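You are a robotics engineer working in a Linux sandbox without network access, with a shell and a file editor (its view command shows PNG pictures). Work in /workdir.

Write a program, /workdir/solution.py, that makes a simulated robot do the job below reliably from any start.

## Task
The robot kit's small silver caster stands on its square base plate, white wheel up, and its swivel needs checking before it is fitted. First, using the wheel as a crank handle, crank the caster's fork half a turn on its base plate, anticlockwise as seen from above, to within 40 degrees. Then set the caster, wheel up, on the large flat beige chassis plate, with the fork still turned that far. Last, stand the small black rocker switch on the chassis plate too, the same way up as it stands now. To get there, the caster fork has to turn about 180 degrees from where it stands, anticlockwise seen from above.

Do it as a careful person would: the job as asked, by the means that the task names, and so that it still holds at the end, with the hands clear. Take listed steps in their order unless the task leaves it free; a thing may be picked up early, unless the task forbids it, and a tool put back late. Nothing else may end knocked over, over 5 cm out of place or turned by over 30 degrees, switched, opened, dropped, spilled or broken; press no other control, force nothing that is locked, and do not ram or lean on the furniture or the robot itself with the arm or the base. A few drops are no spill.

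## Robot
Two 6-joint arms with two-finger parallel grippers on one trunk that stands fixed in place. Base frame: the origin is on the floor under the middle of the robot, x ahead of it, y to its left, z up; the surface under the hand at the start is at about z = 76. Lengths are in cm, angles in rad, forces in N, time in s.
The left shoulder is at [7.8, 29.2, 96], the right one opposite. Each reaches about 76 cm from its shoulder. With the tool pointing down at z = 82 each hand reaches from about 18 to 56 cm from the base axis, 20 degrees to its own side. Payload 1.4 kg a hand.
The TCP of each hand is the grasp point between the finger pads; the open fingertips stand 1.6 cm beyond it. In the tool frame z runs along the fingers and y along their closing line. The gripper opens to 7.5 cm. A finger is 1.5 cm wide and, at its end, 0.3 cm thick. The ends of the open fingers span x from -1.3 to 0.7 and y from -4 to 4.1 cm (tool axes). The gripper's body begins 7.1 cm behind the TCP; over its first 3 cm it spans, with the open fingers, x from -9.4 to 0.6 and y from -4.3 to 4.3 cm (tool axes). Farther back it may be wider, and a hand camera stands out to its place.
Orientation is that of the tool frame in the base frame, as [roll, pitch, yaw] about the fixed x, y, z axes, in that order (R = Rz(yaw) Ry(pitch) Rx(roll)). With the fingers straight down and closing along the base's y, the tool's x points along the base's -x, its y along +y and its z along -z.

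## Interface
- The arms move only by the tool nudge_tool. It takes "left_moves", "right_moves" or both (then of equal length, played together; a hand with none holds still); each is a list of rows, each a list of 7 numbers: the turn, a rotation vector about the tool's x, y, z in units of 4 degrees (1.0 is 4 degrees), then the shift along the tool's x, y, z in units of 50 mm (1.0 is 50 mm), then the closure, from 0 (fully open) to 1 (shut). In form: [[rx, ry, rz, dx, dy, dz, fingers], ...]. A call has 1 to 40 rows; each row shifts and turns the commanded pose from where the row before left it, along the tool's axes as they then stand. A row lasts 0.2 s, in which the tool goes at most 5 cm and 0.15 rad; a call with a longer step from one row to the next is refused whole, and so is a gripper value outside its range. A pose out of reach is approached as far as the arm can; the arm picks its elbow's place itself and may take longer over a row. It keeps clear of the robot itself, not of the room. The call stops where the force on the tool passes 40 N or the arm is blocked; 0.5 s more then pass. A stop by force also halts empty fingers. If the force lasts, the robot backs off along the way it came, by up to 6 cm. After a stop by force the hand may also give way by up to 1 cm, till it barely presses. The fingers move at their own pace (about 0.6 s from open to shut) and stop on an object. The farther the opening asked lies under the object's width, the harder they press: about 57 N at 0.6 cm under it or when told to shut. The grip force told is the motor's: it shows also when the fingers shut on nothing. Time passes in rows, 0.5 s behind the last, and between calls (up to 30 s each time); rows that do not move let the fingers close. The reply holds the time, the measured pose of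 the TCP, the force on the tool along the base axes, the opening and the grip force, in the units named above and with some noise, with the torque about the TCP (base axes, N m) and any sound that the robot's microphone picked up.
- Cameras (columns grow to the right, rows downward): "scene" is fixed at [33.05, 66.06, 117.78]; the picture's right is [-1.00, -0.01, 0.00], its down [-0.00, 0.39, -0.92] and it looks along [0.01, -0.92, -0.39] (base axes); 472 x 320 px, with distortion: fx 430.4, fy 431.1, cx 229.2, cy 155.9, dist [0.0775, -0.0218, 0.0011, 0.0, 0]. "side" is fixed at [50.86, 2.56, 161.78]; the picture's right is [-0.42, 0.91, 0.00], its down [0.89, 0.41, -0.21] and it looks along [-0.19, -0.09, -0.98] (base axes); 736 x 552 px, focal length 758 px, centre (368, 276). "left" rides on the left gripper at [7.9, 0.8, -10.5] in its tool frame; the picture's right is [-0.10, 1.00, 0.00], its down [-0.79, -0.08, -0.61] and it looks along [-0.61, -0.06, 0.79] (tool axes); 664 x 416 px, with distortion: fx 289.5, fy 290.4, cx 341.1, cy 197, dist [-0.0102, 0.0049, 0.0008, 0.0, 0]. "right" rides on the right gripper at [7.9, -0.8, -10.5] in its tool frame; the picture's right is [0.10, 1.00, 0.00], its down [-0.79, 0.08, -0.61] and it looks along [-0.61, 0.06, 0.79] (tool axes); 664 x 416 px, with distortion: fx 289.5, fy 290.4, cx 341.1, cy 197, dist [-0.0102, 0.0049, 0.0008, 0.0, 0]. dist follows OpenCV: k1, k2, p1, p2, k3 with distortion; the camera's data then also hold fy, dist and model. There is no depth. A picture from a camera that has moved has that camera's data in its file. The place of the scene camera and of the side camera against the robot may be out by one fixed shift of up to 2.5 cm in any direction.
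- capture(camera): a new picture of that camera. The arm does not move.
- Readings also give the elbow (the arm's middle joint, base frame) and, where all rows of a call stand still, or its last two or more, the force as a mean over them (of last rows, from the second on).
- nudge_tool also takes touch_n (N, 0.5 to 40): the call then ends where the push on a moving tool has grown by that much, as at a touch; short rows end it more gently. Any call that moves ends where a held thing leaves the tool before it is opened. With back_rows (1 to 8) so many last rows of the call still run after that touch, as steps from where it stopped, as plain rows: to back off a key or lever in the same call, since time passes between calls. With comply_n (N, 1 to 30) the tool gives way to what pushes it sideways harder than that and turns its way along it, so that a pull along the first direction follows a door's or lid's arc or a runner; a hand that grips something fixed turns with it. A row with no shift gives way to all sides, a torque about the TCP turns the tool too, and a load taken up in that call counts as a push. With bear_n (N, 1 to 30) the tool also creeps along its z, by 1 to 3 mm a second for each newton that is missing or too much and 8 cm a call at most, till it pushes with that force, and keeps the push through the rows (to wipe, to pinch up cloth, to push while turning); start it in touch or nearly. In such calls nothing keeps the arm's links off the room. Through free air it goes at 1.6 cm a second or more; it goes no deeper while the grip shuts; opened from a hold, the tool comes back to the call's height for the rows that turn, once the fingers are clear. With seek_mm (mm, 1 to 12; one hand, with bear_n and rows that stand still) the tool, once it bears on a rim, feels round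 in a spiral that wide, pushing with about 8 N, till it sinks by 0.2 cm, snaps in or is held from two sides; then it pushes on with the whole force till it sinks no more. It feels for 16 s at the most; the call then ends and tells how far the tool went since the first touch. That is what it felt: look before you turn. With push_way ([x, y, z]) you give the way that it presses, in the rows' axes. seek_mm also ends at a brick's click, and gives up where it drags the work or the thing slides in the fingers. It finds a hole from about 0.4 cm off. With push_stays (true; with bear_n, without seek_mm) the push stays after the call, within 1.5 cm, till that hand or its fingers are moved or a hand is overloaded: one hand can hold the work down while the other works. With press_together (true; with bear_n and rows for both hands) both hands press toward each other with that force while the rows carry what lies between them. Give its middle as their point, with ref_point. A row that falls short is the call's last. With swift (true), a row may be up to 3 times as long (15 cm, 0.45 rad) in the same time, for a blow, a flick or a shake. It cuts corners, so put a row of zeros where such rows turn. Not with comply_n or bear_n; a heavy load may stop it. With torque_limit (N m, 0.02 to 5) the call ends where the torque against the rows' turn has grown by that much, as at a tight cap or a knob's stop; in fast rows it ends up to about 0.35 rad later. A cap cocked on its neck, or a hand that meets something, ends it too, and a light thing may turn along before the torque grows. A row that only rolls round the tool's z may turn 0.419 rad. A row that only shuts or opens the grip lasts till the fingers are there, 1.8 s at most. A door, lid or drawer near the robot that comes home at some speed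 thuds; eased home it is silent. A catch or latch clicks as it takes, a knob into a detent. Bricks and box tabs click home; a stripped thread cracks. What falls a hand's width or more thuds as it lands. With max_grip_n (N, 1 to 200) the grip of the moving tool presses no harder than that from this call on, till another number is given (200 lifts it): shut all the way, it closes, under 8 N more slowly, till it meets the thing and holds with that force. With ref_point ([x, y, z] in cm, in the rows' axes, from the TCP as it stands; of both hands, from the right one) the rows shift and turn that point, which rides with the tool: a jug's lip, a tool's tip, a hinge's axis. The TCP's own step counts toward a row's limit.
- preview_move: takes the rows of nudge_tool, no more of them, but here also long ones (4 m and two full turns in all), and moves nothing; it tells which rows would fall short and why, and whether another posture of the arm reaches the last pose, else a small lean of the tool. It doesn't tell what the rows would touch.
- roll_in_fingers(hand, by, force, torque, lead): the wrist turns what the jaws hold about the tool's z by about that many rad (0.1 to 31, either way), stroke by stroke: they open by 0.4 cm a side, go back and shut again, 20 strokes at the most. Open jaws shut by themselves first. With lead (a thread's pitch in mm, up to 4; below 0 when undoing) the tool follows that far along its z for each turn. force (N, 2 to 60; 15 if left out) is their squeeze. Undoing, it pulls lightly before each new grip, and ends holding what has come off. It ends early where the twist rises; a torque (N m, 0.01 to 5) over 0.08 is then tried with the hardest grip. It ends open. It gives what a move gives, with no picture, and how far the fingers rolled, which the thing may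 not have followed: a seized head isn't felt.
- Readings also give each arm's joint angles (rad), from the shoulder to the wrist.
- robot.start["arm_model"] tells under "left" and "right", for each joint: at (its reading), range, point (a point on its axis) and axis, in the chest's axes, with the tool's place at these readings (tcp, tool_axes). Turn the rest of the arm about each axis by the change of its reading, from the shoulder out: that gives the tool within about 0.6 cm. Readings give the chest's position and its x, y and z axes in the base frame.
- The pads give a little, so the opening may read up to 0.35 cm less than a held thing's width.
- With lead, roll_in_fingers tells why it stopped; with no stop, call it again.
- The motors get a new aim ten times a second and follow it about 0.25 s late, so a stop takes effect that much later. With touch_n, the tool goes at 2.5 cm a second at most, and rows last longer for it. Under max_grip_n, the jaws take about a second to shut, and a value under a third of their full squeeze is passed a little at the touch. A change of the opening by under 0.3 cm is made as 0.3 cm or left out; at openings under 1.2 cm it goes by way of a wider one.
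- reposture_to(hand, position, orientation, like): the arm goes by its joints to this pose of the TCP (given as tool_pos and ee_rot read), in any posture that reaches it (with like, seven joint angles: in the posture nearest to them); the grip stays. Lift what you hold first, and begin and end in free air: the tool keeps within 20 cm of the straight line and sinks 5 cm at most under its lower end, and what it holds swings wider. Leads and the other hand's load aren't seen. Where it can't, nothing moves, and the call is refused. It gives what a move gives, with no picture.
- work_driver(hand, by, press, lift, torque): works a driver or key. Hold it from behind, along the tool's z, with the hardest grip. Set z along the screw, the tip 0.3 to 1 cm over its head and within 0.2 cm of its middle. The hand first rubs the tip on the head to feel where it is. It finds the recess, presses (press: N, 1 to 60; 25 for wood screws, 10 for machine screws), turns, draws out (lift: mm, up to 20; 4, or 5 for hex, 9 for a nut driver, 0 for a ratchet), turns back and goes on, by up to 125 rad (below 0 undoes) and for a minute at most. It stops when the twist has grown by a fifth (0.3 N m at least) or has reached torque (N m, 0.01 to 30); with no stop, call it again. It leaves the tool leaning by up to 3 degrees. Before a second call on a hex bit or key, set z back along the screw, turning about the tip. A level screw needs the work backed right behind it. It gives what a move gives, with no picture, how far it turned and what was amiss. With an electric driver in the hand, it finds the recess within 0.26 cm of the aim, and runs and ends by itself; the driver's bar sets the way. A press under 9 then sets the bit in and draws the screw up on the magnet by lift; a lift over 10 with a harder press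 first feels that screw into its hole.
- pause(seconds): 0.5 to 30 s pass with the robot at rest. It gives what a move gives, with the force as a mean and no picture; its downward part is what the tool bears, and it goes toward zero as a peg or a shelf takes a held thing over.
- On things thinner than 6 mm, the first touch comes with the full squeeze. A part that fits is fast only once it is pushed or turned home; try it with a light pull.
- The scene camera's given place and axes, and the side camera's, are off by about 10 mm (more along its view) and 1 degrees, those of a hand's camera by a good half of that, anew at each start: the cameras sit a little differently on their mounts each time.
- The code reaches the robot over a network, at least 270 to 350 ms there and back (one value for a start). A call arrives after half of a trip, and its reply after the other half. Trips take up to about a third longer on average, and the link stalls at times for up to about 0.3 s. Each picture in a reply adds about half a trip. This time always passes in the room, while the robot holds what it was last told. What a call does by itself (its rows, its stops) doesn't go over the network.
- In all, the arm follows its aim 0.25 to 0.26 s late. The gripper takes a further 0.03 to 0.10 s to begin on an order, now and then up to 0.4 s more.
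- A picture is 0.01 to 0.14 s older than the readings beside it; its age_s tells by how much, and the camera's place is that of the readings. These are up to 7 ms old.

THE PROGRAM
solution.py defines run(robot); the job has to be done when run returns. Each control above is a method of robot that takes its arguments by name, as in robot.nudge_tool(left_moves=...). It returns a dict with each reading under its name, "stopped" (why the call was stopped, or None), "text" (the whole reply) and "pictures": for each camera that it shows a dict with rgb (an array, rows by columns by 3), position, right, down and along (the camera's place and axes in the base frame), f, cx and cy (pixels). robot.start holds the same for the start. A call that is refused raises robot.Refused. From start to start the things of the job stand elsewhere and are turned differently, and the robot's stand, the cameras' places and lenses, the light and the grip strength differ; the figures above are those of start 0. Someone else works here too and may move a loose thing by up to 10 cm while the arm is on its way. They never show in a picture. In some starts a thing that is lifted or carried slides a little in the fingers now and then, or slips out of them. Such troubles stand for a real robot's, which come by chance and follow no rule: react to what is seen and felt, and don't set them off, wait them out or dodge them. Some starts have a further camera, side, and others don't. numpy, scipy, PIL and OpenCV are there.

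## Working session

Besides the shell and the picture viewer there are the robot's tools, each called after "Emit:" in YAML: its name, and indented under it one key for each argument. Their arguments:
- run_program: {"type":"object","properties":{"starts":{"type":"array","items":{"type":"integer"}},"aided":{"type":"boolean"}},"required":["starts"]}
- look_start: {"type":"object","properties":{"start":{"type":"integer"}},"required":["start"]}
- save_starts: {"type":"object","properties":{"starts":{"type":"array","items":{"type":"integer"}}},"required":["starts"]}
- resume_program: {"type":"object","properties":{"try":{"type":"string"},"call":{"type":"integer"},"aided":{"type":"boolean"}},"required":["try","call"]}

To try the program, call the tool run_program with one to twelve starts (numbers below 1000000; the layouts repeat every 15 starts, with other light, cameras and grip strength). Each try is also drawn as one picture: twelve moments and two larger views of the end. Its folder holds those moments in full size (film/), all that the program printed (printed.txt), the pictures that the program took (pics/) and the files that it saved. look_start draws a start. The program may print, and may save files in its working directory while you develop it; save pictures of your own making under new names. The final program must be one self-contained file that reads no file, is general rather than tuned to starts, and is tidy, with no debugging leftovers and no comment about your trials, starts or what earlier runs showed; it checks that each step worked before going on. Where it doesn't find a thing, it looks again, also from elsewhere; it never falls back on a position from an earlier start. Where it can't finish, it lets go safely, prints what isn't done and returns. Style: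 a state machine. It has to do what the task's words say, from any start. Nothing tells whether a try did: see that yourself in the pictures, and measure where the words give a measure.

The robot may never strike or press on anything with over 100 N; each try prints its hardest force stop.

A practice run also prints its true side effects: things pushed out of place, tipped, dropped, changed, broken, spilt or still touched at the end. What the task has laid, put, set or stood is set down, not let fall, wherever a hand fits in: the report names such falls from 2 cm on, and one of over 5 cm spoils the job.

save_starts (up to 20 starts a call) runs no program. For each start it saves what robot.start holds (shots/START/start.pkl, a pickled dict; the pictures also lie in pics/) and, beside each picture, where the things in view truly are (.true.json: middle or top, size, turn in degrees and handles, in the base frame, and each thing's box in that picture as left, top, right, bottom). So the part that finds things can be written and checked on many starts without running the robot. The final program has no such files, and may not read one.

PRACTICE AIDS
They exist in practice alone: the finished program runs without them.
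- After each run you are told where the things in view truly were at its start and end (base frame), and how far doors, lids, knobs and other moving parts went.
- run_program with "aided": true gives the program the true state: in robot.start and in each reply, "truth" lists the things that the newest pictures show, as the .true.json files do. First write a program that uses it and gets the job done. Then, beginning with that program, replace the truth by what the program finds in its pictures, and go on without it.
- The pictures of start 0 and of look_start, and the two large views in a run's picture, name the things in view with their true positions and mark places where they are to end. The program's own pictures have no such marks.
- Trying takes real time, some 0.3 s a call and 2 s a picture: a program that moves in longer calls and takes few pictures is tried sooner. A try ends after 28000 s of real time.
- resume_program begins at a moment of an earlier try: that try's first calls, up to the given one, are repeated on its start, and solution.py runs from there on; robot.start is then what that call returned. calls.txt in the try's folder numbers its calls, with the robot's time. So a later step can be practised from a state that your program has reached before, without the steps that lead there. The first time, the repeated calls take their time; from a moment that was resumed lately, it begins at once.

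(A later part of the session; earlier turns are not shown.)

```bash
cd /workdir; cat src/c_find.py
```

```text
# ---------------------------------------------------------------- finding things

MAP_STEP = 0.25
MAP_XY = np.stack(np.meshgrid(np.arange(24, 80, MAP_STEP), np.arange(-42, 42, MAP_STEP)), -1)

Sighting = namedtuple("Sighting", "pos angles misfit")   # pos is the middle of the thing's foot
PlatePose = namedtuple("PlatePose", "xy yaw")


def mirrored(half_outline):
    return np.array(half_outline + [(x, -y) for x, y in reversed(half_outline)], float)


class Caster:
    """The caster's shape. Its angles are the wheel's bearing from the pivot and the base's yaw."""
    name = "caster"
    radius, height, detail = 2.7, 3.2, 10
    TRAIL, AXLE_HEIGHT = 1.5, 2.0
    BASE = mirrored([(-1.68, 1.45), (-1.57, 1.72), (-1.3, 1.83), (-0.75, 1.8), (-0.25, 1.65),
                     (0.25, 1.65), (0.75, 1.8), (1.3, 1.83), (1.57, 1.72), (1.68, 1.45)])
    HOLES = [prism(ring(0.2, 8) + corner, (0.1,)) for corner in product((-1.18, 1.18), (-1.38, 1.38))]
    SWIVEL = np.vstack([prism(ring(1.45), (0.2,)), prism(ring(1.15), (0.65,))])
    WHEEL = np.vstack([prism(ring(1.2), (-0.4, 0.4)),
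                       prism(ring(1.1), (-0.78, 0.78))])[:, (0, 2, 1)] + (TRAIL, 0, AXLE_HEIGHT)
    CHEEK = np.array([(-0.7, 0.9, 0.7), (0.7, 0.9, 0.7), (1.8, 0.9, 1.85), (1.7, 0.9, 2.25), (1.3, 0.9, 2.3)])
    trial_angles = np.radians(list(product(range(0, 360, 30), range(0, 180, 30))))

    @classmethod
    def parts(cls, angles, to_camera):
        """Points, whether they are a convex solid's, and the shades to paint, from back to front."""
        fork, base = turn_z(angles[0]), turn_z(angles[1])
        near = np.array([1, np.copysign(1, to_camera @ fork[:, 1]), 1])
        return ([(prism(cls.BASE, (z,)) @ base.T, False, (1, 0)) for z in (0.03, 0.13)]
                + [(hole @ base.T, True, (0.15, 0)) for hole in cls.HOLES]
                + [(cls.SWIVEL, True, (0.9, 0)),
                   (cls.CHEEK * near * (1, -1, 1) @ fork.T, True, (0.8, 0)),
                   (cls.WHEEL @ fork.T, True, (1, 1)),
                   (cls.CHEEK * near @ fork.T, True, (0.4, 0))])


class Switch:
    """The rocker switch's shape. Its one angle is the bearing of its long side."""
    name = "switch"
    radius, height, detail = 1.1, 1.65, 20
    SOLIDS = [box((-0.62, 0.62), (-0.41, 0.41), (0.47, 1.25)),
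              box((-0.77, 0.77), (-0.52, 0.52), (1.25, 1.4)),
              box((-0.55, 0.55), (-0.35, 0.35), (1.4, 1.6))]
    trial_angles = np.radians(np.arange(0, 180, 30))[:, None]

    @classmethod
    def parts(cls, angles, to_camera):
        return [(solid @ turn_z(angles[0]).T, True, (1, 0)) for solid in cls.SOLIDS]


def descend(residuals, x, steps, rounds=12):
    """Gauss-Newton with fixed difference steps, for residuals that come from painted shapes."""
    current = residuals(x)
    for _ in range(rounds):
        slopes = np.column_stack([(residuals(x + step) - residuals(x - step)) / 2 for step in np.diag(steps)])
        change = np.clip(np.linalg.lstsq(slopes, -current, rcond=None)[0], -6, 6) * steps
        trials = [(residuals(x + gain * change), x + gain * change) for gain in (0.5, 1, 2)]
        better, moved = min(trials, key=lambda trial: trial[0] @ trial[0])
        if better @ better > 0.998 * (current @ current):
            break
        current, x = better, moved
    return x, current


class Patch:
    """The piece of a view round one spot, to which a thing's painted shape is compared."""
    OVERSAMPLE = 3

    def __init__(self, view, shape, pos, level, slack):
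        self.view, self.shape, self.pos, self.level = view, shape, pos, level
        middle = self.pos + (0, 0, shape.height / 2)
        per_cm = view.focal[0] / max((middle - view.origin) @ view.camera_axes[:, 2], 5.0)
        self.zoom = min(shape.detail / per_cm, 2.0)
        self.per_cm = per_cm * self.zoom
        self.size = 2 * int((1.35 * shape.radius + 0.3 + slack) * self.per_cm)
        self.corner = view.project(middle) - self.size / 2 / self.zoom
        warp = np.column_stack([np.eye(2) / self.zoom, self.corner])
        flags = cv2.INTER_LINEAR | cv2.WARP_INVERSE_MAP
        colours = cv2.GaussianBlur(view.colours, (0, 0), 0.45 / min(self.zoom, 1))
        colours = cv2.warpAffine(colours, warp, (self.size,) * 2, flags=flags, borderMode=cv2.BORDER_REPLICATE)
        self.clear = cv2.warpAffine(view.clear, warp, (self.size,) * 2, flags=flags).astype(np.float32)
        self.foreign, self.lightness = colours[..., FOREIGN], colours[..., LIGHTNESS]

    def paint(self, pos, angles):
        """Two pictures of the thing at this pose: its foreignness and its wheel."""
        parts = self.shape.parts(angles, self.view.origin - pos)
        pixels = (self.view.project(pos + np.vstack([part[0] for part in parts])) - self.corner) * self.zoom
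        pixels = np.round(((pixels + 0.5) * self.OVERSAMPLE - 0.5) * 16).astype(np.int32)
        canvas = np.zeros((self.size * self.OVERSAMPLE,) * 2 + (2,), np.uint8)
        for points, convex, shades in parts:
            outline, pixels = pixels[:len(points)], pixels[len(points):]
            cv2.fillPoly(canvas, [cv2.convexHull(outline) if convex else outline],
                         [255.0 * shade for shade in shades], shift=4)
        small = cv2.resize(canvas, (self.size,) * 2, interpolation=cv2.INTER_AREA).astype(np.float32) / 255
        return cv2.split(cv2.GaussianBlur(small, (0, 0), 0.8 * max(self.zoom, 1)))

    def residuals(self, x):
        """Outline, then lightness (bench, body and wheel each at a level of its own), then height."""
        body, wheel = self.paint(x[:3], x[3:])
        layers = np.stack([np.ones_like(body), body, wheel], -1).reshape(-1, 3) * self.clear.reshape(-1, 1)
        lightness = (self.lightness * self.clear).ravel()
        levels = np.linalg.solve(layers.T @ layers + np.eye(3), layers.T @ lightness + (lightness.mean(), 0, 0))
        return np.concatenate([((body - self.foreign) * self.clear).ravel(),
                               0.7 * (layers @ levels - lightness), [4 * (x[2] - self.level)]])

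    def slide(self, angles, z):
        """The pose at these angles and this height whose outline fits best."""
        pos = np.append(self.pos[:2], z)
        body, _ = self.paint(pos, angles)
        shifts = cv2.filter2D(self.clear, -1, body * body, borderType=cv2.BORDER_CONSTANT) \
            - 2 * cv2.filter2D(self.foreign * self.clear, -1, body, borderType=cv2.BORDER_CONSTANT)
        shift = np.array(cv2.minMaxLoc(shifts)[2]) - self.size // 2
        middle = pos + (0, 0, self.shape.height / 2)
        ray = self.view.rays(self.view.project(middle) + shift / self.zoom)
        return np.array([*on_level(self.view.origin, ray, middle[2])[:2], z, *angles])

    def refine(self, x):
        steps = np.array([0.5] * 3 + [0.6 / self.shape.radius] * (len(x) - 3)) / self.per_cm
        return descend(self.residuals, x, steps)

    def misfit(self, x):
        """What is wrong or hidden in and near the painted thing, as a share of its area."""
        body, _ = self.paint(x[:3], x[3:])
        close = cv2.dilate((body > 0.3).astype(np.uint8), np.ones((3, 3)), iterations=int(0.6 * self.per_cm))
        wrong = np.sum(((body - self.foreign) * self.clear * close) ** 2)
        return (wrong + 0.4 * np.sum((body * (1 - self.clear)) ** 2) + 1) / (np.sum(body ** 2) + 1)


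def fit_shape(view, shape, spot):
    """The pose near a spot in which the shape best explains the view."""
    patch = Patch(view, shape, spot, spot[2], slack=1.6)
    starts = [patch.slide(angles, spot[2] + sag) for sag in (0.0, 0.9) for angles in shape.trial_angles]
    starts.sort(key=lambda x: np.sum(patch.residuals(x) ** 2))
    x, _ = min(map(patch.refine, starts[:6]), key=lambda fit: fit[1] @ fit[1])
    x, _ = Patch(view, shape, x[:3], spot[2], slack=0.3).refine(x)
    return Sighting(x[:3], x[3:], Patch(view, shape, x[:3], spot[2], slack=0.3).misfit(x))


def top_view(views, z):
    """The views' colours laid out from above at level z, and how well each place is seen (0 to 1)."""
    points = np.insert(MAP_XY, 2, z, axis=-1)
    total, weight = 0.0, 0.0
    for view in views:
        colours, in_sight = view.sample(view.colours, points)
        steepness = (view.origin[2] - z) / np.linalg.norm(points - view.origin, axis=-1)
        trust = in_sight * ramp(steepness, 0.15, 0.7) ** 2
        total, weight = total + colours * trust[..., None], weight + trust
    return (total / (weight[..., None] + 1e-6)).astype(np.float32), np.minimum(4 * weight, 1).astype(np.float32)


def blob_map(views, shape, level):
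    """How much each place of the map looks like a lone thing of the shape's size."""
    spread = np.ones((2 * int(0.8 / MAP_STEP) + 1,) * 2) if len(views) > 1 else np.ones((1, 1))
    total, weight = 0.0, 0.3
    for view in views:
        colours, seen = top_view([view], level + shape.height / 2)
        inner, outer = (cv2.GaussianBlur(colours[..., FOREIGN] * (seen > 0), (0, 0), size / MAP_STEP)
                        for size in (0.45 * shape.radius, shape.radius + 0.8))
        seen = cv2.erode(np.sqrt(seen), spread)
        total, weight = total + cv2.dilate(inner - 1.5 * outer, spread) * seen, weight + seen
    return cv2.GaussianBlur(total / weight, (0, 0), 0.4 / MAP_STEP)


def sight(view, shape, pos):
    """The share of the room round a thing that a view shows."""
    points = pos + prism(np.vstack([ring(shape.radius + 0.5), ring(shape.radius / 2)]), (0, shape.height))
    return view.sample(view.clear, points[None])[1].mean()


def find_thing(views, shape, level, allowed, tries):
    """Fit a shape to the likeliest blobs in the allowed part of the map; the best sighting or None."""
    score = blob_map(views, shape, level) * allowed
    sightings = []
    while len(sightings) < tries and score.max() > 0.02 and all(s.misfit > 0.08 for s in sightings):
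        spot = np.append(MAP_XY[np.unravel_index(score.argmax(), score.shape)], level)
        score[np.linalg.norm(MAP_XY - spot[:2], axis=-1) < shape.radius + 1.0] = 0
        best_views = sorted(views, key=lambda v: np.linalg.norm(v.origin - spot) / (0.01 + sight(v, shape, spot) ** 4))
        fits = sorted((fit_shape(view, shape, spot) for view in best_views[:3]), key=lambda fit: fit.misfit)
        sightings.append(fits[0]._replace(misfit=np.mean([fit.misfit for fit in fits[:2]])))
    FIND_LOG.append([s.misfit for s in sightings])
    return min(sightings, key=lambda sighting: sighting.misfit, default=None)

FIND_LOG = []


PLATE_OUTLINE = mirrored([(-10.3, 0.0), (-10.0, 2.8), (-9.3, 5.0), (-8.3, 6.6), (-6.9, 7.3), (-6.9, 4.85),
                          (9.3, 4.85), (9.9, 3.4), (10.3, 0.0)])
PLATE_HOLES = [ring(0.95) + (-7.35, 0)] + [
    box((u - du, u + du), (side * v - dv, side * v + dv), (0,))[(0, 1, 3, 2), :2]
    for u, v, du, dv in ((0.27, 0, 0.7, 0.5), (-2.5, 2.15, 1.0, 0.33), (-2.5, 2.15, 0.35, 0.68),
                         (4.15, 1.83, 0.18, 0.62), (-9.1, 0, 0.13, 3.1))
    for side in (-1, 1)]


def plate_template(yaw):
    """A map of the plate about its middle: 1 on it, -1 in its holes and in a band round it."""
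    half = int(14 / MAP_STEP)
    template = np.zeros((2 * half + 1,) * 2, np.uint8)
    for outline, shade in [(PLATE_OUTLINE, 1)] + [(hole, 0) for hole in PLATE_HOLES]:
        pixels = (outline @ turn_z(yaw)[:2, :2].T / MAP_STEP + half) * 16
        cv2.fillPoly(template, [pixels.round().astype(np.int32)], shade, shift=4)
    band = cv2.distanceTransform(1 - template, cv2.DIST_L2, 3) < 2.0 / MAP_STEP
    return 2 * template.astype(np.float32) - band


def find_plate(views, expected=None):
    """The plate's pose, or None. If it is known to be near somewhere, that settles close calls."""
    colours, seen = top_view(views, PLATE_Z)
    evidence = (colours[..., BEIGE] - colours[..., WOOD]) * seen

    def best_at(yaw):
        template = plate_template(yaw)
        score = cv2.filter2D(evidence, -1, template, borderType=cv2.BORDER_CONSTANT) / np.abs(template).sum()
        if expected is not None:
            moved = np.linalg.norm(MAP_XY - expected.xy, axis=-1) + 5 * abs(wrap(yaw - expected.yaw))
            score = score - 0.02 * ramp(moved, 0.5, 4.0)
        cell = np.unravel_index(score.argmax(), score.shape)
        return score[cell], yaw, cell

    _, yaw, _ = max(best_at(yaw) for yaw in np.radians(np.arange(0, 360, 5)))
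    score, yaw, cell = max(best_at(yaw + turn) for turn in np.radians(np.arange(-4, 5)))
    area = np.abs(plate_template(yaw))
    in_sight = cv2.filter2D(seen, -1, area / area.sum(), borderType=cv2.BORDER_CONSTANT)[cell]
    PLATE_LOG.append((score, in_sight))
    return PlatePose(MAP_XY[cell], yaw) if in_sight > 0.25 and score > 0.55 * in_sight else None

PLATE_LOG = []
```

```bash
cd /workdir; cat src/d_arm.py
```

```text
# ---------------------------------------------------------------- arms

class Setback(Exception):
    """A step did not work out. With lost, the bench has to be surveyed before going on."""

    def __init__(self, reason, lost=False):
        super().__init__(reason)
        self.lost = lost


class Pose(namedtuple("Pose", "pos yaw lean")):
    """A hand pose with a level closing line. At yaw 0 the fingers close along y and lean towards +x.
    The fields may be arrays that broadcast together."""

    @property
    def axes(self):
        yaw, lean = np.broadcast_arrays(self.yaw, self.lean)
        cy, sy, cl, sl = np.cos(yaw), np.sin(yaw), np.cos(lean), np.sin(lean)
        return np.moveaxis(np.array([[-cl * cy, -sy, sl * cy], [-cl * sy, cy, sl * sy], [-sl, 0 * cl, -cl]]),
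                           (0, 1), (-2, -1))

    def raised(self, rise):
        """Drawn back along the fingers until it is that much higher."""
        return self._replace(pos=self.pos - self.axes[..., 2] * rise / np.cos(self.lean))

    def towards(self, other, share):
        return Pose(*(a + share * (b - a) for a, b in zip(self, other)))

    def turned(self, angle, pivot):
        return Pose(pivot + turn_z(angle) @ (self.pos - pivot), self.yaw + angle, self.lean)


class Arm:
    """One arm with its gripper and camera. The joints are soft, so the pose asked of the robot
    (the aim) leads the wanted pose by whatever the readings show to be needed."""
    MAX_STRETCH, MAX_ROLL = 49.7, 1.85
    TRAVEL_Z = 88.0

    def __init__(self, robot, side):
        self.robot, self.side, self.reading = robot, side, robot.start
        self.sign = 1 if side == "left" else -1
        self.base = np.array([6.0, 30.0 * self.sign, 96.0])
        self.skew, self.mount = np.eye(3), None
        self.closure = max(1 - self.gap / FULL_GAP, 0.0)
        self._aim_at_reading()

    @property
    def pos(self):
        return np.array(self.reading[self.side + "_tool_pos"], float)

    @property
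    def axes(self):
        return self.skew @ Rotation.from_euler("xyz", self.reading[self.side + "_ee_rot"]).as_matrix()

    @property
    def gap(self):
        return self.reading[self.side + "_finger_gap"]

    @property
    def upward_force(self):
        return self.reading.get(self.side + "_mean force", self.reading[self.side + "_wrist_force"])[2]

    def posture(self, pose):
        """For a pose: the distance from shoulder to wrist, the wrist's roll, and the way outward."""
        x, y, z = np.moveaxis(self.skew.T @ pose.axes, -1, 0)
        wrist = pose.pos - 4.4 * x - 16.6 * z - self.base
        out = wrist * (1, 1, 0) / np.linalg.norm(wrist[..., :2], axis=-1, keepdims=True)
        across = np.cross((0, 0, 1), out)
        link = z - across * np.sum(across * z, -1, keepdims=True)
        stretch = np.linalg.norm(wrist - 7.4 * link / np.linalg.norm(link, axis=-1, keepdims=True) - 2 * out, axis=-1)
        return stretch, np.abs(np.arctan2(np.sum(across * x, -1), np.sum(across * y, -1))), out

    def strain(self, pose, slack=0.0):
        """How hard a pose is for the arm: 0 when easy, infinite when out of reach."""
        stretch, roll, _ = self.posture(pose)
        cost = ramp(stretch, 43, self.MAX_STRETCH) ** 2 + 0.5 * ramp(roll, 1.4, self.MAX_ROLL)
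        return np.where((stretch < self.MAX_STRETCH + slack) & (roll < self.MAX_ROLL + 0.2 * slack), cost, np.inf)

    def drawn_in(self, pose, slack=0.0):
        """The pose, brought nearer if the arm would be too straight there: it then loses its way."""
        stretch, _, out = self.posture(pose)
        return pose._replace(pos=pose.pos - 1.1 * out * max(stretch - self.MAX_STRETCH - slack, 0))

    # -- pictures

    def capture(self):
        """A picture with the readings that belong to it."""
        picture = self.robot.capture(camera=self.side)["pictures"][self.side]
        return picture, self.pos, self.skew.T @ self.axes, self.gap

    def view(self, shot=None):
        picture, tcp, read_axes, gap = shot or self.capture()
        return View(picture, tcp, self.skew @ read_axes, gap, self.mount or given_mount(picture, tcp, read_axes))

    def calibrate(self, shots):
        """Learn the camera's true place on the hand and the hand's true tilt from a survey."""
        shift = mount_shift([self.view(shot) for shot in shots])
        if shift is None:
            raise Setback(f"the {self.side} fingertips are not clear in the pictures", lost=True)
        place, camera_axes = given_mount(*shots[0][:3])
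        self.mount = (place + shift, camera_axes)
        skew = hand_skew([self.view(shot) for shot in shots])
        if skew is not None:
            self.skew = skew

    # -- moves

    def _aim_at_reading(self):
        axes = self.axes
        yaw = np.arctan2(-axes[0, 1], axes[1, 1])
        self.pose = Pose(self.pos, yaw, np.arctan2(axes[:2, 2] @ heading(yaw), -axes[2, 2]))
        self.aim_pos, self.aim_axes, self.lead = self.pos, self.skew.T @ axes, np.zeros(3)

    def follow(self, poses, speed=3.0, rest=0, **options):
        """Pass through the poses at so many cm a row, then stand still for some rows."""
        rows = []
        for self.pose in poses:
            shift = self.drawn_in(self.pose._replace(pos=self.pose.pos + self.lead), 1.1).pos - self.aim_pos
            turn = Rotation.from_matrix(self.aim_axes.T @ self.skew.T @ self.pose.axes).as_rotvec()
            count = int(max(np.linalg.norm(shift) / speed, np.linalg.norm(turn) / 0.11)) + 1
            for _ in range(count):
                rows.append([*np.degrees(turn / count) / 4, *self.aim_axes.T @ shift / count / 5, self.closure])
                self.aim_axes = self.aim_axes @ Rotation.from_rotvec(turn / count).as_matrix()
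            self.aim_pos = self.aim_pos + shift
        rows = np.array(rows + [[0] * 6 + [self.closure]] * rest, float).tolist()
        for first in range(0, len(rows), 40):
            self._play(rows[first:first + 40], options)

    def _play(self, rows, options):
        try:
            self.reading = self.robot.nudge_tool(**{self.side + "_moves": rows}, **options)
            trouble = self.reading["stopped"]
            if not trouble and "out of reach" in self.reading["text"]:
                trouble = "is at the end of its reach"
                self._restart()
        except self.robot.Refused as refusal:
            trouble = f"refused a move: {refusal}"
        if trouble:
            self._aim_at_reading()
            raise Setback(f"the {self.side} arm {trouble}")

    def _restart(self):
        """After a move that fell short the robot's aim is unknown, so give it a new one outright."""
        self._aim_at_reading()
        pose = self.drawn_in(self.pose, -1.0)
        orientation = Rotation.from_matrix(self.skew.T @ pose.axes).as_euler("xyz")
        self.reading = self.robot.reposture_to(hand=self.side, position=pose.pos.tolist(), orientation=orientation.tolist())

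    def path_to(self, pose, stride):
        turn = np.hypot(pose.yaw - self.pose.yaw, pose.lean - self.pose.lean)
        count = int((np.linalg.norm(pose.pos - self.pose.pos) + 6 * turn) / stride) + 1
        return [self.pose.towards(pose, step / count) for step in range(1, count + 1)]

    def travel(self, pose):
        """Go to a pose by way of free air, without minding the last centimetre."""
        self.lead = np.zeros(3)
        up, over = (p.raised(max(self.TRAVEL_Z - p.pos[2], 0)) for p in (self.pose, pose))
        way = [self.drawn_in(up.towards(over, share), -1.0) for share in np.linspace(0, 1, 9)]
        self.follow(way + [pose])

    def _correct(self, correction):
        self.lead = np.clip(self.lead + correction, -3.0, 3.0)

    def steer(self, pose, tolerance, stride=1.5):
        """Go to a pose in short legs, making up for the arm's lag after each."""
        for leg in self.path_to(pose, stride):
            self._correct(0.7 * (self.pose.pos - self.pos))
            self.follow([leg], speed=1.0)
        for _ in range(12):
            error = pose.pos - self.pos
            distance = np.linalg.norm(error)
            if distance < tolerance:
                return
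            self._correct(error * max(0.8, 0.25 / distance))
            self.follow([pose], speed=1.0)
        if np.linalg.norm(pose.pos - self.pos) > tolerance + 0.4:
            raise Setback(f"the {self.side} hand does not get to its place")

    def fingers(self, gap, **options):
        self.closure = 1 - gap / FULL_GAP
        self.follow([], rest=1, **options)

    def lower(self, expected_z):
        """Lower what the hand holds until the hand stops sinking and the force on it grows."""
        history = []
        while self.pos[2] > expected_z - 1.3 and len(history) < 30:
            near = self.pos[2] < expected_z + 1.2
            if not near:
                self._correct(0.5 * (self.pose.pos - self.pos) * (1, 1, 0))
            self.follow([self.pose._replace(pos=self.pose.pos - (0, 0, 0.35 if near else 0.6))], speed=0.4, rest=3)
            history.append((self.pos[2], self.upward_force))
            if len(history) > 3:
                sunk, grown = np.subtract(history[-1], history[-4]) * (-1, 1)
                if near and sunk < 0.45 and grown > 1.5:
                    return True
                if sunk < 0.45 and self.upward_force - history[0][1] > 14:
                    break
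        return False

    def press(self):
        """Bear lightly on what the hand holds."""
        before = self.upward_force
        for depth in (1.2, 0.4, 0.4, 0.4, 0.4):
            self.follow([self.pose._replace(pos=self.pose.pos - (0, 0, depth))], speed=0.4, rest=3)
            if self.upward_force > max(before, 0) + 4.5:
                break

    def relax(self):
        """Stop pushing: aim at the place where the hand is."""
        self.pose, self.lead = self.pose._replace(pos=self.pos), np.zeros(3)
        self.follow([self.pose], speed=0.5)

    def park(self):
        parked = Pose(np.array([32.0, 40.0 * self.sign, 96.0]), 0.0, 0.0)
        if np.linalg.norm(self.pos - parked.pos) > 4:
            self.travel(parked)
```

```bash
cd /workdir; cat src/e_job.py
```

```text
# ---------------------------------------------------------------- planning

class Grip(namedtuple("Grip", "turn point depth width max_lean cost")):
    """A way to hold a thing: the hand's yaw against the thing's bearing, the point of the thing
    that comes between the pads, how far beyond the TCP it lies, and the thing's width there."""

    def pose(self, pos, bearing, lean):
        reach, height = self.point
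        spot = pos + np.stack([reach * np.cos(bearing), reach * np.sin(bearing), height + 0 * bearing], -1)
        return Pose(spot, wrap(bearing + self.turn), lean).raised(self.depth * np.cos(lean))

    def leans(self):
        """The leans that this grip allows, each with its cost."""
        return [(np.radians(lean), self.cost + 4 * (lean / self.max_lean) ** 2) for lean in range(0, self.max_lean + 1, 5)]


WHEEL_CENTRE = (Caster.TRAIL, Caster.AXLE_HEIGHT)
# The crank grip pinches the wheel's tread. The wheel spins freely, so the caster is carried by
# the fork's cheeks; the fork swings into line with fingers that come in a little askew.
TREAD_GRIPS = [Grip(turn, WHEEL_CENTRE, 1.2, 2.4, 20, 0.0) for turn in (-np.pi / 2, np.pi / 2)]
CARRY_GRIPS = {
    Caster: [Grip(turn + askew, WHEEL_CENTRE, 0.8, 1.9, 50, 8 * abs(askew))
             for turn in (0, np.pi) for askew in (0, -0.25, 0.25, -0.5, 0.5)],
    Switch: [Grip(turn, (0, 1.4), 0.9, 1.05, 35, 0.0) for turn in (0, np.pi)]
            + [Grip(turn, (0, 1.4), 0.9, 1.55, 35, 0.7) for turn in (-np.pi / 2, np.pi / 2)]}
# Places on the plate's centre line, with their costs; the switch's are clear of the holes.
PLATE_SPOTS = {Caster: {-4.3: 0.1, -2.0: 0.0, 3.0: 2.5, 5.5: 2.7}, Switch: {5.8: 0.0, 2.6: 0.1, -5.2: 1.5}}
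CARRY_TURNS = np.radians(np.arange(-180, 180, 15))
HOVER, POISE = 4.8, 2.4          # heights over a grip from which the hand looks
CARRY_CLEARANCE = 2.0
APART = 6.5                      # room that the hand needs between the caster and the switch
RELAY_COST = 2.5
MAX_STROKE, TURN_TOLERANCE = np.radians(65), np.radians(12)

Stroke = namedtuple("Stroke", "cost arm grip lean angle")


def pick_strain(arm, pose, slack=0.0):
    return np.maximum(arm.strain(pose, slack), 0.5 * arm.strain(pose.raised(HOVER), slack + 0.5))


def distance_to_line(point, start, ends):
    """From a point to the straight ways from one start to some ends, seen from above."""
    ways, offset = (ends - start)[..., :2], (point - start)[:2]
    share = np.clip(ways @ offset / (np.sum(ways ** 2, -1) + 1e-9), 0, 1)
    return np.linalg.norm(ways * share[..., None] - offset, axis=-1)


def plan_stroke(arms, pos, bearing, remaining):
    """The best next stroke of the crank, or None."""
    angle = remaining / np.ceil(abs(remaining) / MAX_STROKE)
    strokes = []
    for arm, grip in product(arms, TREAD_GRIPS):
        for lean, cost in grip.leans():
            start = grip.pose(pos, bearing, lean)
            strain = max(pick_strain(arm, start.turned(share * angle, pos)) for share in (0, 0.5, 1))
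            approach = 0.01 * np.linalg.norm(arm.pos - pos) + 0.05 * abs(start.yaw - arm.pose.yaw)
            strokes.append(Stroke(cost + strain + approach, arm, grip, lean, angle))
    best = min(strokes, key=lambda stroke: stroke.cost)
    return best if np.isfinite(best.cost) else None


def can_crank(arms, pos, bearing, remaining):
    """Whether the arms reach all the strokes that are still to come."""
    while abs(remaining) > 1e-3:
        stroke = plan_stroke(arms, pos, bearing, remaining)
        if stroke is None:
            return False
        bearing, remaining = bearing + stroke.angle, remaining - stroke.angle
    return True


def onward_costs(arms, shape, spots, bearings, goals, goal_costs):
    """For a thing at each spot and bearing, about what it costs to carry it on to the best goal."""
    best = np.full((len(spots), len(bearings)), np.inf)
    for arm, grip in product(arms, CARRY_GRIPS[shape]):
        for lean, cost in grip.leans():
            drop = np.min(pick_strain(arm, grip.pose(goals[:, None], CARRY_TURNS, lean)) + goal_costs[:, None])
            best = np.minimum(best, cost + drop + pick_strain(arm, grip.pose(spots[:, None], bearings, lean), -0.7))
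    return best


def plan_carry(arms, shape, thing, spots, spot_costs):
    """The cheapest way to take a thing to one of the spots, as (cost, arm, grip, lean, turn, index).
    spot_costs has a row for each spot and a column for each of CARRY_TURNS."""
    bearing, best = thing.angles[0], (np.inf,)
    base_costs = spot_costs + 0.2 * np.abs(CARRY_TURNS) + 0.02 * np.linalg.norm(spots - thing.pos, axis=-1)[:, None]
    for arm, grip in product(arms, CARRY_GRIPS[shape]):
        for lean, cost in grip.leans():
            pick = grip.pose(thing.pos, bearing, lean)
            cost = cost + pick_strain(arm, pick)
            if cost + base_costs.min() >= best[0]:
                continue
            drops = grip.pose(spots[:, None], bearing + CARRY_TURNS, lean)._replace(yaw=pick.yaw + CARRY_TURNS)
            costs = cost + base_costs + pick_strain(arm, drops)
            for share in (0.25, 0.5, 0.75):
                costs += 0.1 * arm.strain(pick.towards(drops, share).raised(CARRY_CLEARANCE), 0.5)
            spot, turn = np.unravel_index(costs.argmin(), costs.shape)
            if costs[spot, turn] < best[0]:
                best = (costs[spot, turn], arm, grip, lean, CARRY_TURNS[turn], spot)
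    return best if np.isfinite(best[0]) else None


# ---------------------------------------------------------------- the job

class Swivel:
    """Counts how far the fork has turned on its base. The base looks the same after half a turn,
    so each sighting is read as the turn that lies nearest to the one expected."""

    def __init__(self, first):
        self.first, self.zero = first, None
        self.turned, self.expected, self.doubtful = 0.0, 0.0, None

    def update(self, sighting):
        angle = sighting.angles[0] - sighting.angles[1]
        if self.zero is None:
            moved = np.linalg.norm(sighting.pos - self.first.pos) > 3.5
            drift = wrap(angle - self.first.angles[0] + self.first.angles[1], np.pi / 2)
            self.zero = angle - moved * drift
        turned = self.expected + wrap(angle - self.zero - self.expected, np.pi)
        confirmed = self.doubtful is not None and abs(turned - self.doubtful) < 0.35
        if abs(turned - self.expected) < 0.9 or confirmed:
            self.turned, self.expected, self.doubtful = turned, turned, None
        else:
            self.doubtful = turned

    @property
    def remaining(self):
        return np.pi - self.turned

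    @property
    def measured(self):
        return self.zero is not None and self.doubtful is None and self.expected == self.turned


class State(Enum):
    SURVEY = auto()
    CRANK = auto()
    MAKE_ROOM = auto()
    CARRY_CASTER = auto()
    CARRY_SWITCH = auto()
    CHECK = auto()
    DONE = auto()
    FAILED = auto()


class Job:
    MAX_STEPS, MAX_SETBACKS = 50, 16
    SURVEY_POINTS = ((33, 20), (43, 16), (42, 2), (33, 0))
    SURVEY_OFFSETS = ((0, 0, 0), (-3, -6, 1), (1, 7, -1), (-6, 2, -2))
    SURE, NEAR_SURE = 0.16, 0.2   # the largest misfits of a sighting from afar and from nearby

    def __init__(self, robot):
        self.arms = [Arm(robot, side) for side in ("left", "right")]
        self.things, self.plate, self.room, self.swivel = {}, None, None, None
        self.holding = None
        self.surveys, self.cranked, self.checked = 0, False, False

    def run(self):
        steps = {State.SURVEY: self.survey,
                 State.CRANK: self.crank,
                 State.MAKE_ROOM: self.make_room,
                 State.CARRY_CASTER: lambda: self.carry_to_plate(Caster),
                 State.CARRY_SWITCH: lambda: self.carry_to_plate(Switch),
                 State.CHECK: self.check}
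        state, setbacks = State.SURVEY, 0
        for _ in range(self.MAX_STEPS):
            print(state.name)
            try:
                steps[state]()
                state = self.next_state()
            except Setback as setback:
                print(f"  setback: {setback}")
                setbacks += 1
                self.get_clear()
                state = State.SURVEY if setback.lost or state is State.SURVEY else self.next_state()
            if setbacks > self.MAX_SETBACKS:
                state = State.FAILED
            if state in (State.DONE, State.FAILED):
                break
        self.finish(state)

    def next_state(self):
        caster = self.things[Caster]
        if not self.fork_turned():
            crowded = np.linalg.norm(caster.pos - self.things[Switch].pos) < APART
            fine = can_crank(self.arms, caster.pos, caster.angles[0], self.swivel.remaining)
            return State.CRANK if fine and not crowded else State.MAKE_ROOM
        if not self.on_plate(Caster):
            return State.CARRY_CASTER
        if not self.on_plate(Switch):
            return State.CARRY_SWITCH
        return State.DONE if self.checked else State.CHECK

    def fork_turned(self):
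        """Once cranked to the half turn, the fork may be off by some more without a new stroke."""
        off = abs(self.swivel.remaining)
        self.cranked = off < (2.2 if self.cranked else 1) * TURN_TOLERANCE
        return self.cranked

    def plate_margin(self, pos):
        """How far inside the plate's outline a place is; negative outside."""
        local = (pos[:2] - self.plate.xy) @ turn_z(self.plate.yaw)[:2, :2]
        return cv2.pointPolygonTest(PLATE_OUTLINE.astype(np.float32), tuple(local), True)

    def on_plate(self, shape):
        return self.plate_margin(self.things[shape].pos) > shape.radius - 0.2

    def level_at(self, pos):
        return PLATE_Z if self.plate and self.plate_margin(pos) > 0 else BENCH_Z

    def plate_spot(self, along):
        return np.append(self.plate.xy + along * heading(self.plate.yaw), PLATE_Z)

    def other_thing(self, shape):
        return (Switch, self.things[Switch]) if shape is Caster else (Caster, self.things[Caster])

    def use(self, arm):
        """Take the other arm out of the way."""
        for other in self.arms:
            if other is not arm:
                other.park()

    # -- looking

    def survey(self):
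        """Picture the bench with both hands, from other places each time, and find everything."""
        offset = np.array(self.SURVEY_OFFSETS[self.surveys % len(self.SURVEY_OFFSETS)])
        self.surveys += 1
        views = []
        for arm in self.arms:
            self.use(arm)
            arm.fingers(4.5 if arm.mount is None else 0.5)
            shots = []
            for point in self.SURVEY_POINTS:
                arm.travel(Pose((np.append(point, 93.0) + offset) * (1, arm.sign, 1), 0.0, 0.2))
                shots.append(arm.capture())
            if arm.mount is None:
                arm.calibrate(shots)
            views += map(arm.view, shots)
        self.plate = find_plate(views)
        if self.plate is None:
            raise Setback("the chassis plate is not in sight", lost=True)
        in_reach = np.min([np.linalg.norm(MAP_XY - arm.base[:2], axis=-1) for arm in self.arms], axis=0) < 69
        missing = []
        for shape in (Caster, Switch):
            sighting = find_thing(views, shape, BENCH_Z, in_reach, tries=8)
            if sighting is None or sighting.misfit > self.SURE:
                missing.append(shape.name)
            else:
                self.things[shape] = sighting
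        if self.swivel is None and Caster in self.things:
            self.swivel = Swivel(self.things[Caster])
        if missing:
            raise Setback(f"no upright {' or '.join(missing)} is in sight", lost=True)
        self.map_room(views)

    def map_room(self, views):
        """Map how far each place is from the bench's edge and from all but the two loose parts."""
        colours, seen = top_view(views, BENCH_Z)
        bare = (cv2.GaussianBlur(colours[..., WOOD], (0, 0), 0.5 / MAP_STEP) > 0.55) & (seen > 0.2)
        for shape, thing in self.things.items():
            bare |= np.linalg.norm(MAP_XY - thing.pos[:2] - (shape.height / 2, 0), axis=-1) < shape.radius + shape.height / 2 + 0.5
        self.room = MAP_STEP * cv2.distanceTransform(np.pad(bare, 1).astype(np.uint8), cv2.DIST_L2, 5)[1:-1, 1:-1]

    def look(self, arm, shape):
        """Find a thing again from nearby; gives the view and how far the thing is from where it was."""
        view, before = arm.view(), self.things[shape]
        level = self.level_at(before.pos)
        sighting = fit_shape(view, shape, np.append(before.pos[:2], level))
        if sighting.misfit > 0.1:
            around = np.linalg.norm(MAP_XY - before.pos[:2], axis=-1) < 13
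            sighting = min(sighting, find_thing([view], shape, level, around, tries=3) or sighting,
                           key=lambda found: found.misfit)
        shift = np.linalg.norm(sighting.pos - before.pos)
        if sighting.misfit > (self.NEAR_SURE if shift < 3 else 0.12):
            raise Setback(f"the {shape.name} does not stand where it was", lost=True)
        if shape is Switch:
            sighting = sighting._replace(angles=before.angles + wrap(sighting.angles - before.angles, np.pi))
        elif sighting.misfit < 0.15:
            self.swivel.update(sighting)
        self.things[shape] = sighting
        return view, shift

    def inspect(self, arm, shape):
        """Look at a thing that the hand is over, and at the plate if the thing is on it."""
        view, _ = self.look(arm, shape)
        for _ in range(2):
            if shape is Caster and not self.swivel.measured:
                arm.steer(arm.pose.raised(1.5), 0.8, stride=3.0)
                view, _ = self.look(arm, shape)
        if self.plate_margin(self.things[shape].pos) > -2:
            self.plate = find_plate([view], self.plate) or self.plate

    # -- handling

    def grasp(self, arm, shape, grip, lean):
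        """Come down on a thing, looking and correcting on the way, and close the fingers on it."""
        def target():
            thing = self.things[shape]
            pose = grip.pose(thing.pos, thing.angles[0], lean)
            if not np.isfinite(pick_strain(arm, pose, slack=0.7)):
                raise Setback(f"the {shape.name} needs another grip")
            return pose

        self.use(arm)
        self.checked = False
        arm.fingers(grip.width + 2.2)
        if np.linalg.norm(arm.pos - target().raised(HOVER).pos) > 3 or abs(arm.pose.yaw - target().yaw) > 0.4:
            arm.travel(target().raised(HOVER))
        for rise, tolerance, leeway in ((HOVER, 0.7, 1.5), (POISE, 0.25, 0.5)):
            for _ in range(3):
                arm.steer(target().raised(rise), tolerance, stride=2.0)
                _, shift = self.look(arm, shape)
                if shift > (3.5 if rise == HOVER else 1.5) or abs(arm.pose.yaw - target().yaw) > 0.6:
                    raise Setback(f"the {shape.name} has been moved")
                if shift < leeway and abs(arm.pose.yaw - target().yaw) < 0.2:
                    break
        arm.steer(target(), 0.17, stride=1.0)
        self.holding = arm
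        arm.fingers(0, max_grip_n=20)
        arm.follow([], rest=2)
        if abs(arm.gap - grip.width) > 0.3:
            raise Setback(f"the fingers closed to {arm.gap:.2f} cm on the {shape.name}")

    def let_go(self, arm):
        arm.relax()
        arm.fingers(min(arm.gap + 2.6, FULL_GAP))
        self.holding = None
        arm.steer(arm.pose.raised(POISE), 0.8, stride=1.2)
        arm.steer(arm.pose.raised(HOVER - POISE), 1.0, stride=3.0)

    def crank(self):
        """One stroke of the crank. Bearing on the wheel keeps the base from turning along."""
        caster = self.things[Caster]
        stroke = plan_stroke(self.arms, caster.pos, caster.angles[0], self.swivel.remaining)
        arm = stroke.arm
        self.grasp(arm, Caster, stroke.grip, stroke.lean)
        caster = self.things[Caster]
        angle = np.clip(self.swivel.remaining, -abs(stroke.angle) - 0.05, abs(stroke.angle) + 0.05)
        arm.press()
        self.swivel.expected += 0.7 * angle
        self.things[Caster] = caster._replace(angles=caster.angles + (angle, 0))
        arm.follow([arm.pose.turned(share * angle, caster.pos) for share in np.linspace(0, 1, 15)[1:]], rest=2)
        self.let_go(arm)
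        self.inspect(arm, Caster)
        print(f"  the fork has turned {np.degrees(self.swivel.turned):.0f} degrees")

    def bench_spots(self, shape):
        """Bare places on the bench with room for a thing and the hand, and their costs."""
        xy, room = MAP_XY[::8, ::8].reshape(-1, 2), self.room[::8, ::8].ravel()
        apart = np.linalg.norm(xy - self.other_thing(shape)[1].pos[:2], axis=-1)
        reach = np.min([np.linalg.norm(xy - arm.base[:2], axis=-1) for arm in self.arms], axis=0)
        fit = (room > shape.radius + 1.8) & (apart > APART + 1.5) & (reach < 56) & (np.abs(xy[:, 1]) < 28)
        costs = ramp(room, shape.radius + 3.3, shape.radius + 1.8)
        return np.insert(xy[fit], 2, BENCH_Z, axis=1), costs[fit], reach[fit]

    def make_room(self):
        """Set the caster where the hand has the reach and the room to crank it."""
        spots, costs, reach = self.bench_spots(Caster)
        costs = costs + 2 * ramp(reach, 42, 48) + 0.03 * np.linalg.norm(spots[:, :2] - self.plate.xy, axis=-1)
        costs[reach > 48] = np.inf
        self.carry(Caster, spots, np.tile(costs[:, None], len(CARRY_TURNS)), [])

    def carry_to_plate(self, shape):
        """Carry a thing to the plate, or to a place from where the other hand can take it there."""
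        alongs, goal_costs = map(np.array, zip(*PLATE_SPOTS[shape].items()))
        goals = np.array([self.plate_spot(along) for along in alongs])
        goal_costs[np.linalg.norm(goals - self.other_thing(shape)[1].pos, axis=-1) < APART - 0.5] = np.inf
        spots, costs, _ = self.bench_spots(shape)
        onward = onward_costs(self.arms, shape, spots, self.things[shape].angles[0] + CARRY_TURNS, goals, goal_costs)
        all_costs = np.vstack([np.tile(goal_costs[:, None], len(CARRY_TURNS)), RELAY_COST + costs[:, None] + onward])
        self.carry(shape, np.vstack([goals, spots]), all_costs, alongs)

    def carry(self, shape, spots, spot_costs, alongs):
        """Take a thing to the best of the spots; the first of them lie along the plate."""
        other_shape, other = self.other_thing(shape)
        passing = distance_to_line(other.pos, self.things[shape].pos, spots) < APART - 1.5
        plan = plan_carry(self.arms, shape, self.things[shape], spots, spot_costs + passing[:, None]) if len(spots) else None
        if plan is None:
            raise Setback(f"no hand can take the {shape.name} further", lost=True)
        _, arm, grip, lean, turn, index = plan
        self.grasp(arm, shape, grip, lean)
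        thing, pick = self.things[shape], arm.pose
        origin = np.append(thing.pos[:2], self.level_at(thing.pos))
        clearance = max(CARRY_CLEARANCE, passing[index] * (other_shape.height + 1.3))

        def hold_over(spot, turn):
            """Bring the thing over a spot; gives the hand's pose when it is set down there."""
            drop = pick.turned(turn, thing.pos)
            drop = drop._replace(pos=drop.pos + spot - thing.pos)
            if not np.isfinite(arm.strain(drop, slack=0.7)):
                return None
            arm.steer(drop._replace(pos=drop.pos + (0, 0, clearance)), 0.35, stride=2.0)
            return drop

        arm.steer(pick._replace(pos=pick.pos + (0, 0, clearance)), 0.6, stride=1.0)
        spot = spots[index]
        drop = hold_over(spot, turn)
        for _ in range(3 * (index < len(alongs))):
            plate = drop and find_plate([arm.view()], self.plate)
            if plate is None or (shape is Switch and np.linalg.norm(plate.xy - self.plate.xy) > 3):
                drop = None
                break
            self.plate, before = plate, spot
            spot = self.plate_spot(alongs[index])
            if np.linalg.norm(spot - before) < 0.5:
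                break
            drop = hold_over(spot, turn)
        returned = drop is None
        if returned:
            spot, turn = origin, 0.0
            drop = hold_over(spot, turn) or pick
        if abs(arm.gap - grip.width) > 0.6:
            raise Setback(f"the {shape.name} has slipped out", lost=True)
        if not arm.lower(drop.pos[2]):
            raise Setback(f"the {shape.name} does not come to rest", lost=True)
        self.things[shape] = thing._replace(pos=spot + (arm.pos - drop.pos) * (1, 1, 0), angles=thing.angles + turn)
        self.let_go(arm)
        self.inspect(arm, shape)
        if returned:
            raise Setback("the plate is not where it was", lost=True)

    def check(self):
        """Look at both things on the plate once more."""
        for shape in (Switch, Caster):
            pos = self.things[shape].pos
            poses = [(arm, Pose(pos + (0, 0, 8), yaw, lean).raised(1.0))
                     for arm in self.arms for yaw in np.radians((0, -30, 30, -60, 60)) for lean in np.radians((0, 15, 30, 40))]
            arm, pose = min(poses, key=lambda option: option[0].strain(option[1]) + 3 * option[1].lean
                            + 0.1 * abs(option[1].yaw) + 0.02 * np.linalg.norm(option[0].pos - pos))
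            self.use(arm)
            arm.travel(pose)
            self.inspect(arm, shape)
        self.checked = True

    # -- troubles and the end

    def get_clear(self):
        """Set down whatever is held, open the fingers and rise."""
        for _ in range(3):
            try:
                arm = self.holding
                if arm is not None:
                    if arm.gap > 0.5:
                        arm.lower(BENCH_Z + 3.4)
                    self.let_go(arm)
                for arm in self.arms:
                    if arm.pos[2] < BENCH_Z + 6.5:
                        arm.lead = np.zeros(3)
                        arm.follow([arm.pose._replace(pos=arm.pos).raised(BENCH_Z + 8.5 - arm.pos[2])], speed=1.0)
                return
            except Setback as setback:
                print(f"  while getting clear: {setback}")

    def finish(self, state):
        for arm in self.arms:
            try:
                arm.park()
            except Setback as setback:
                print(f"  while parking: {setback}")
        if state is State.DONE:
            print(f"Done: the fork is turned by {np.degrees(self.swivel.turned):.0f} degrees; both parts stand on the plate.")
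            return
        known = self.plate is not None
        undone = {"cranking the fork half a turn": self.swivel is None or not self.fork_turned(),
                  "setting the caster on the plate": not (known and Caster in self.things and self.on_plate(Caster)),
                  "standing the switch on the plate": not (known and Switch in self.things and self.on_plate(Switch))}
        print("Not done:", ", ".join(step for step, open_ in undone.items() if open_) or "the last check")


def run(robot):
    Job(robot).run()
```

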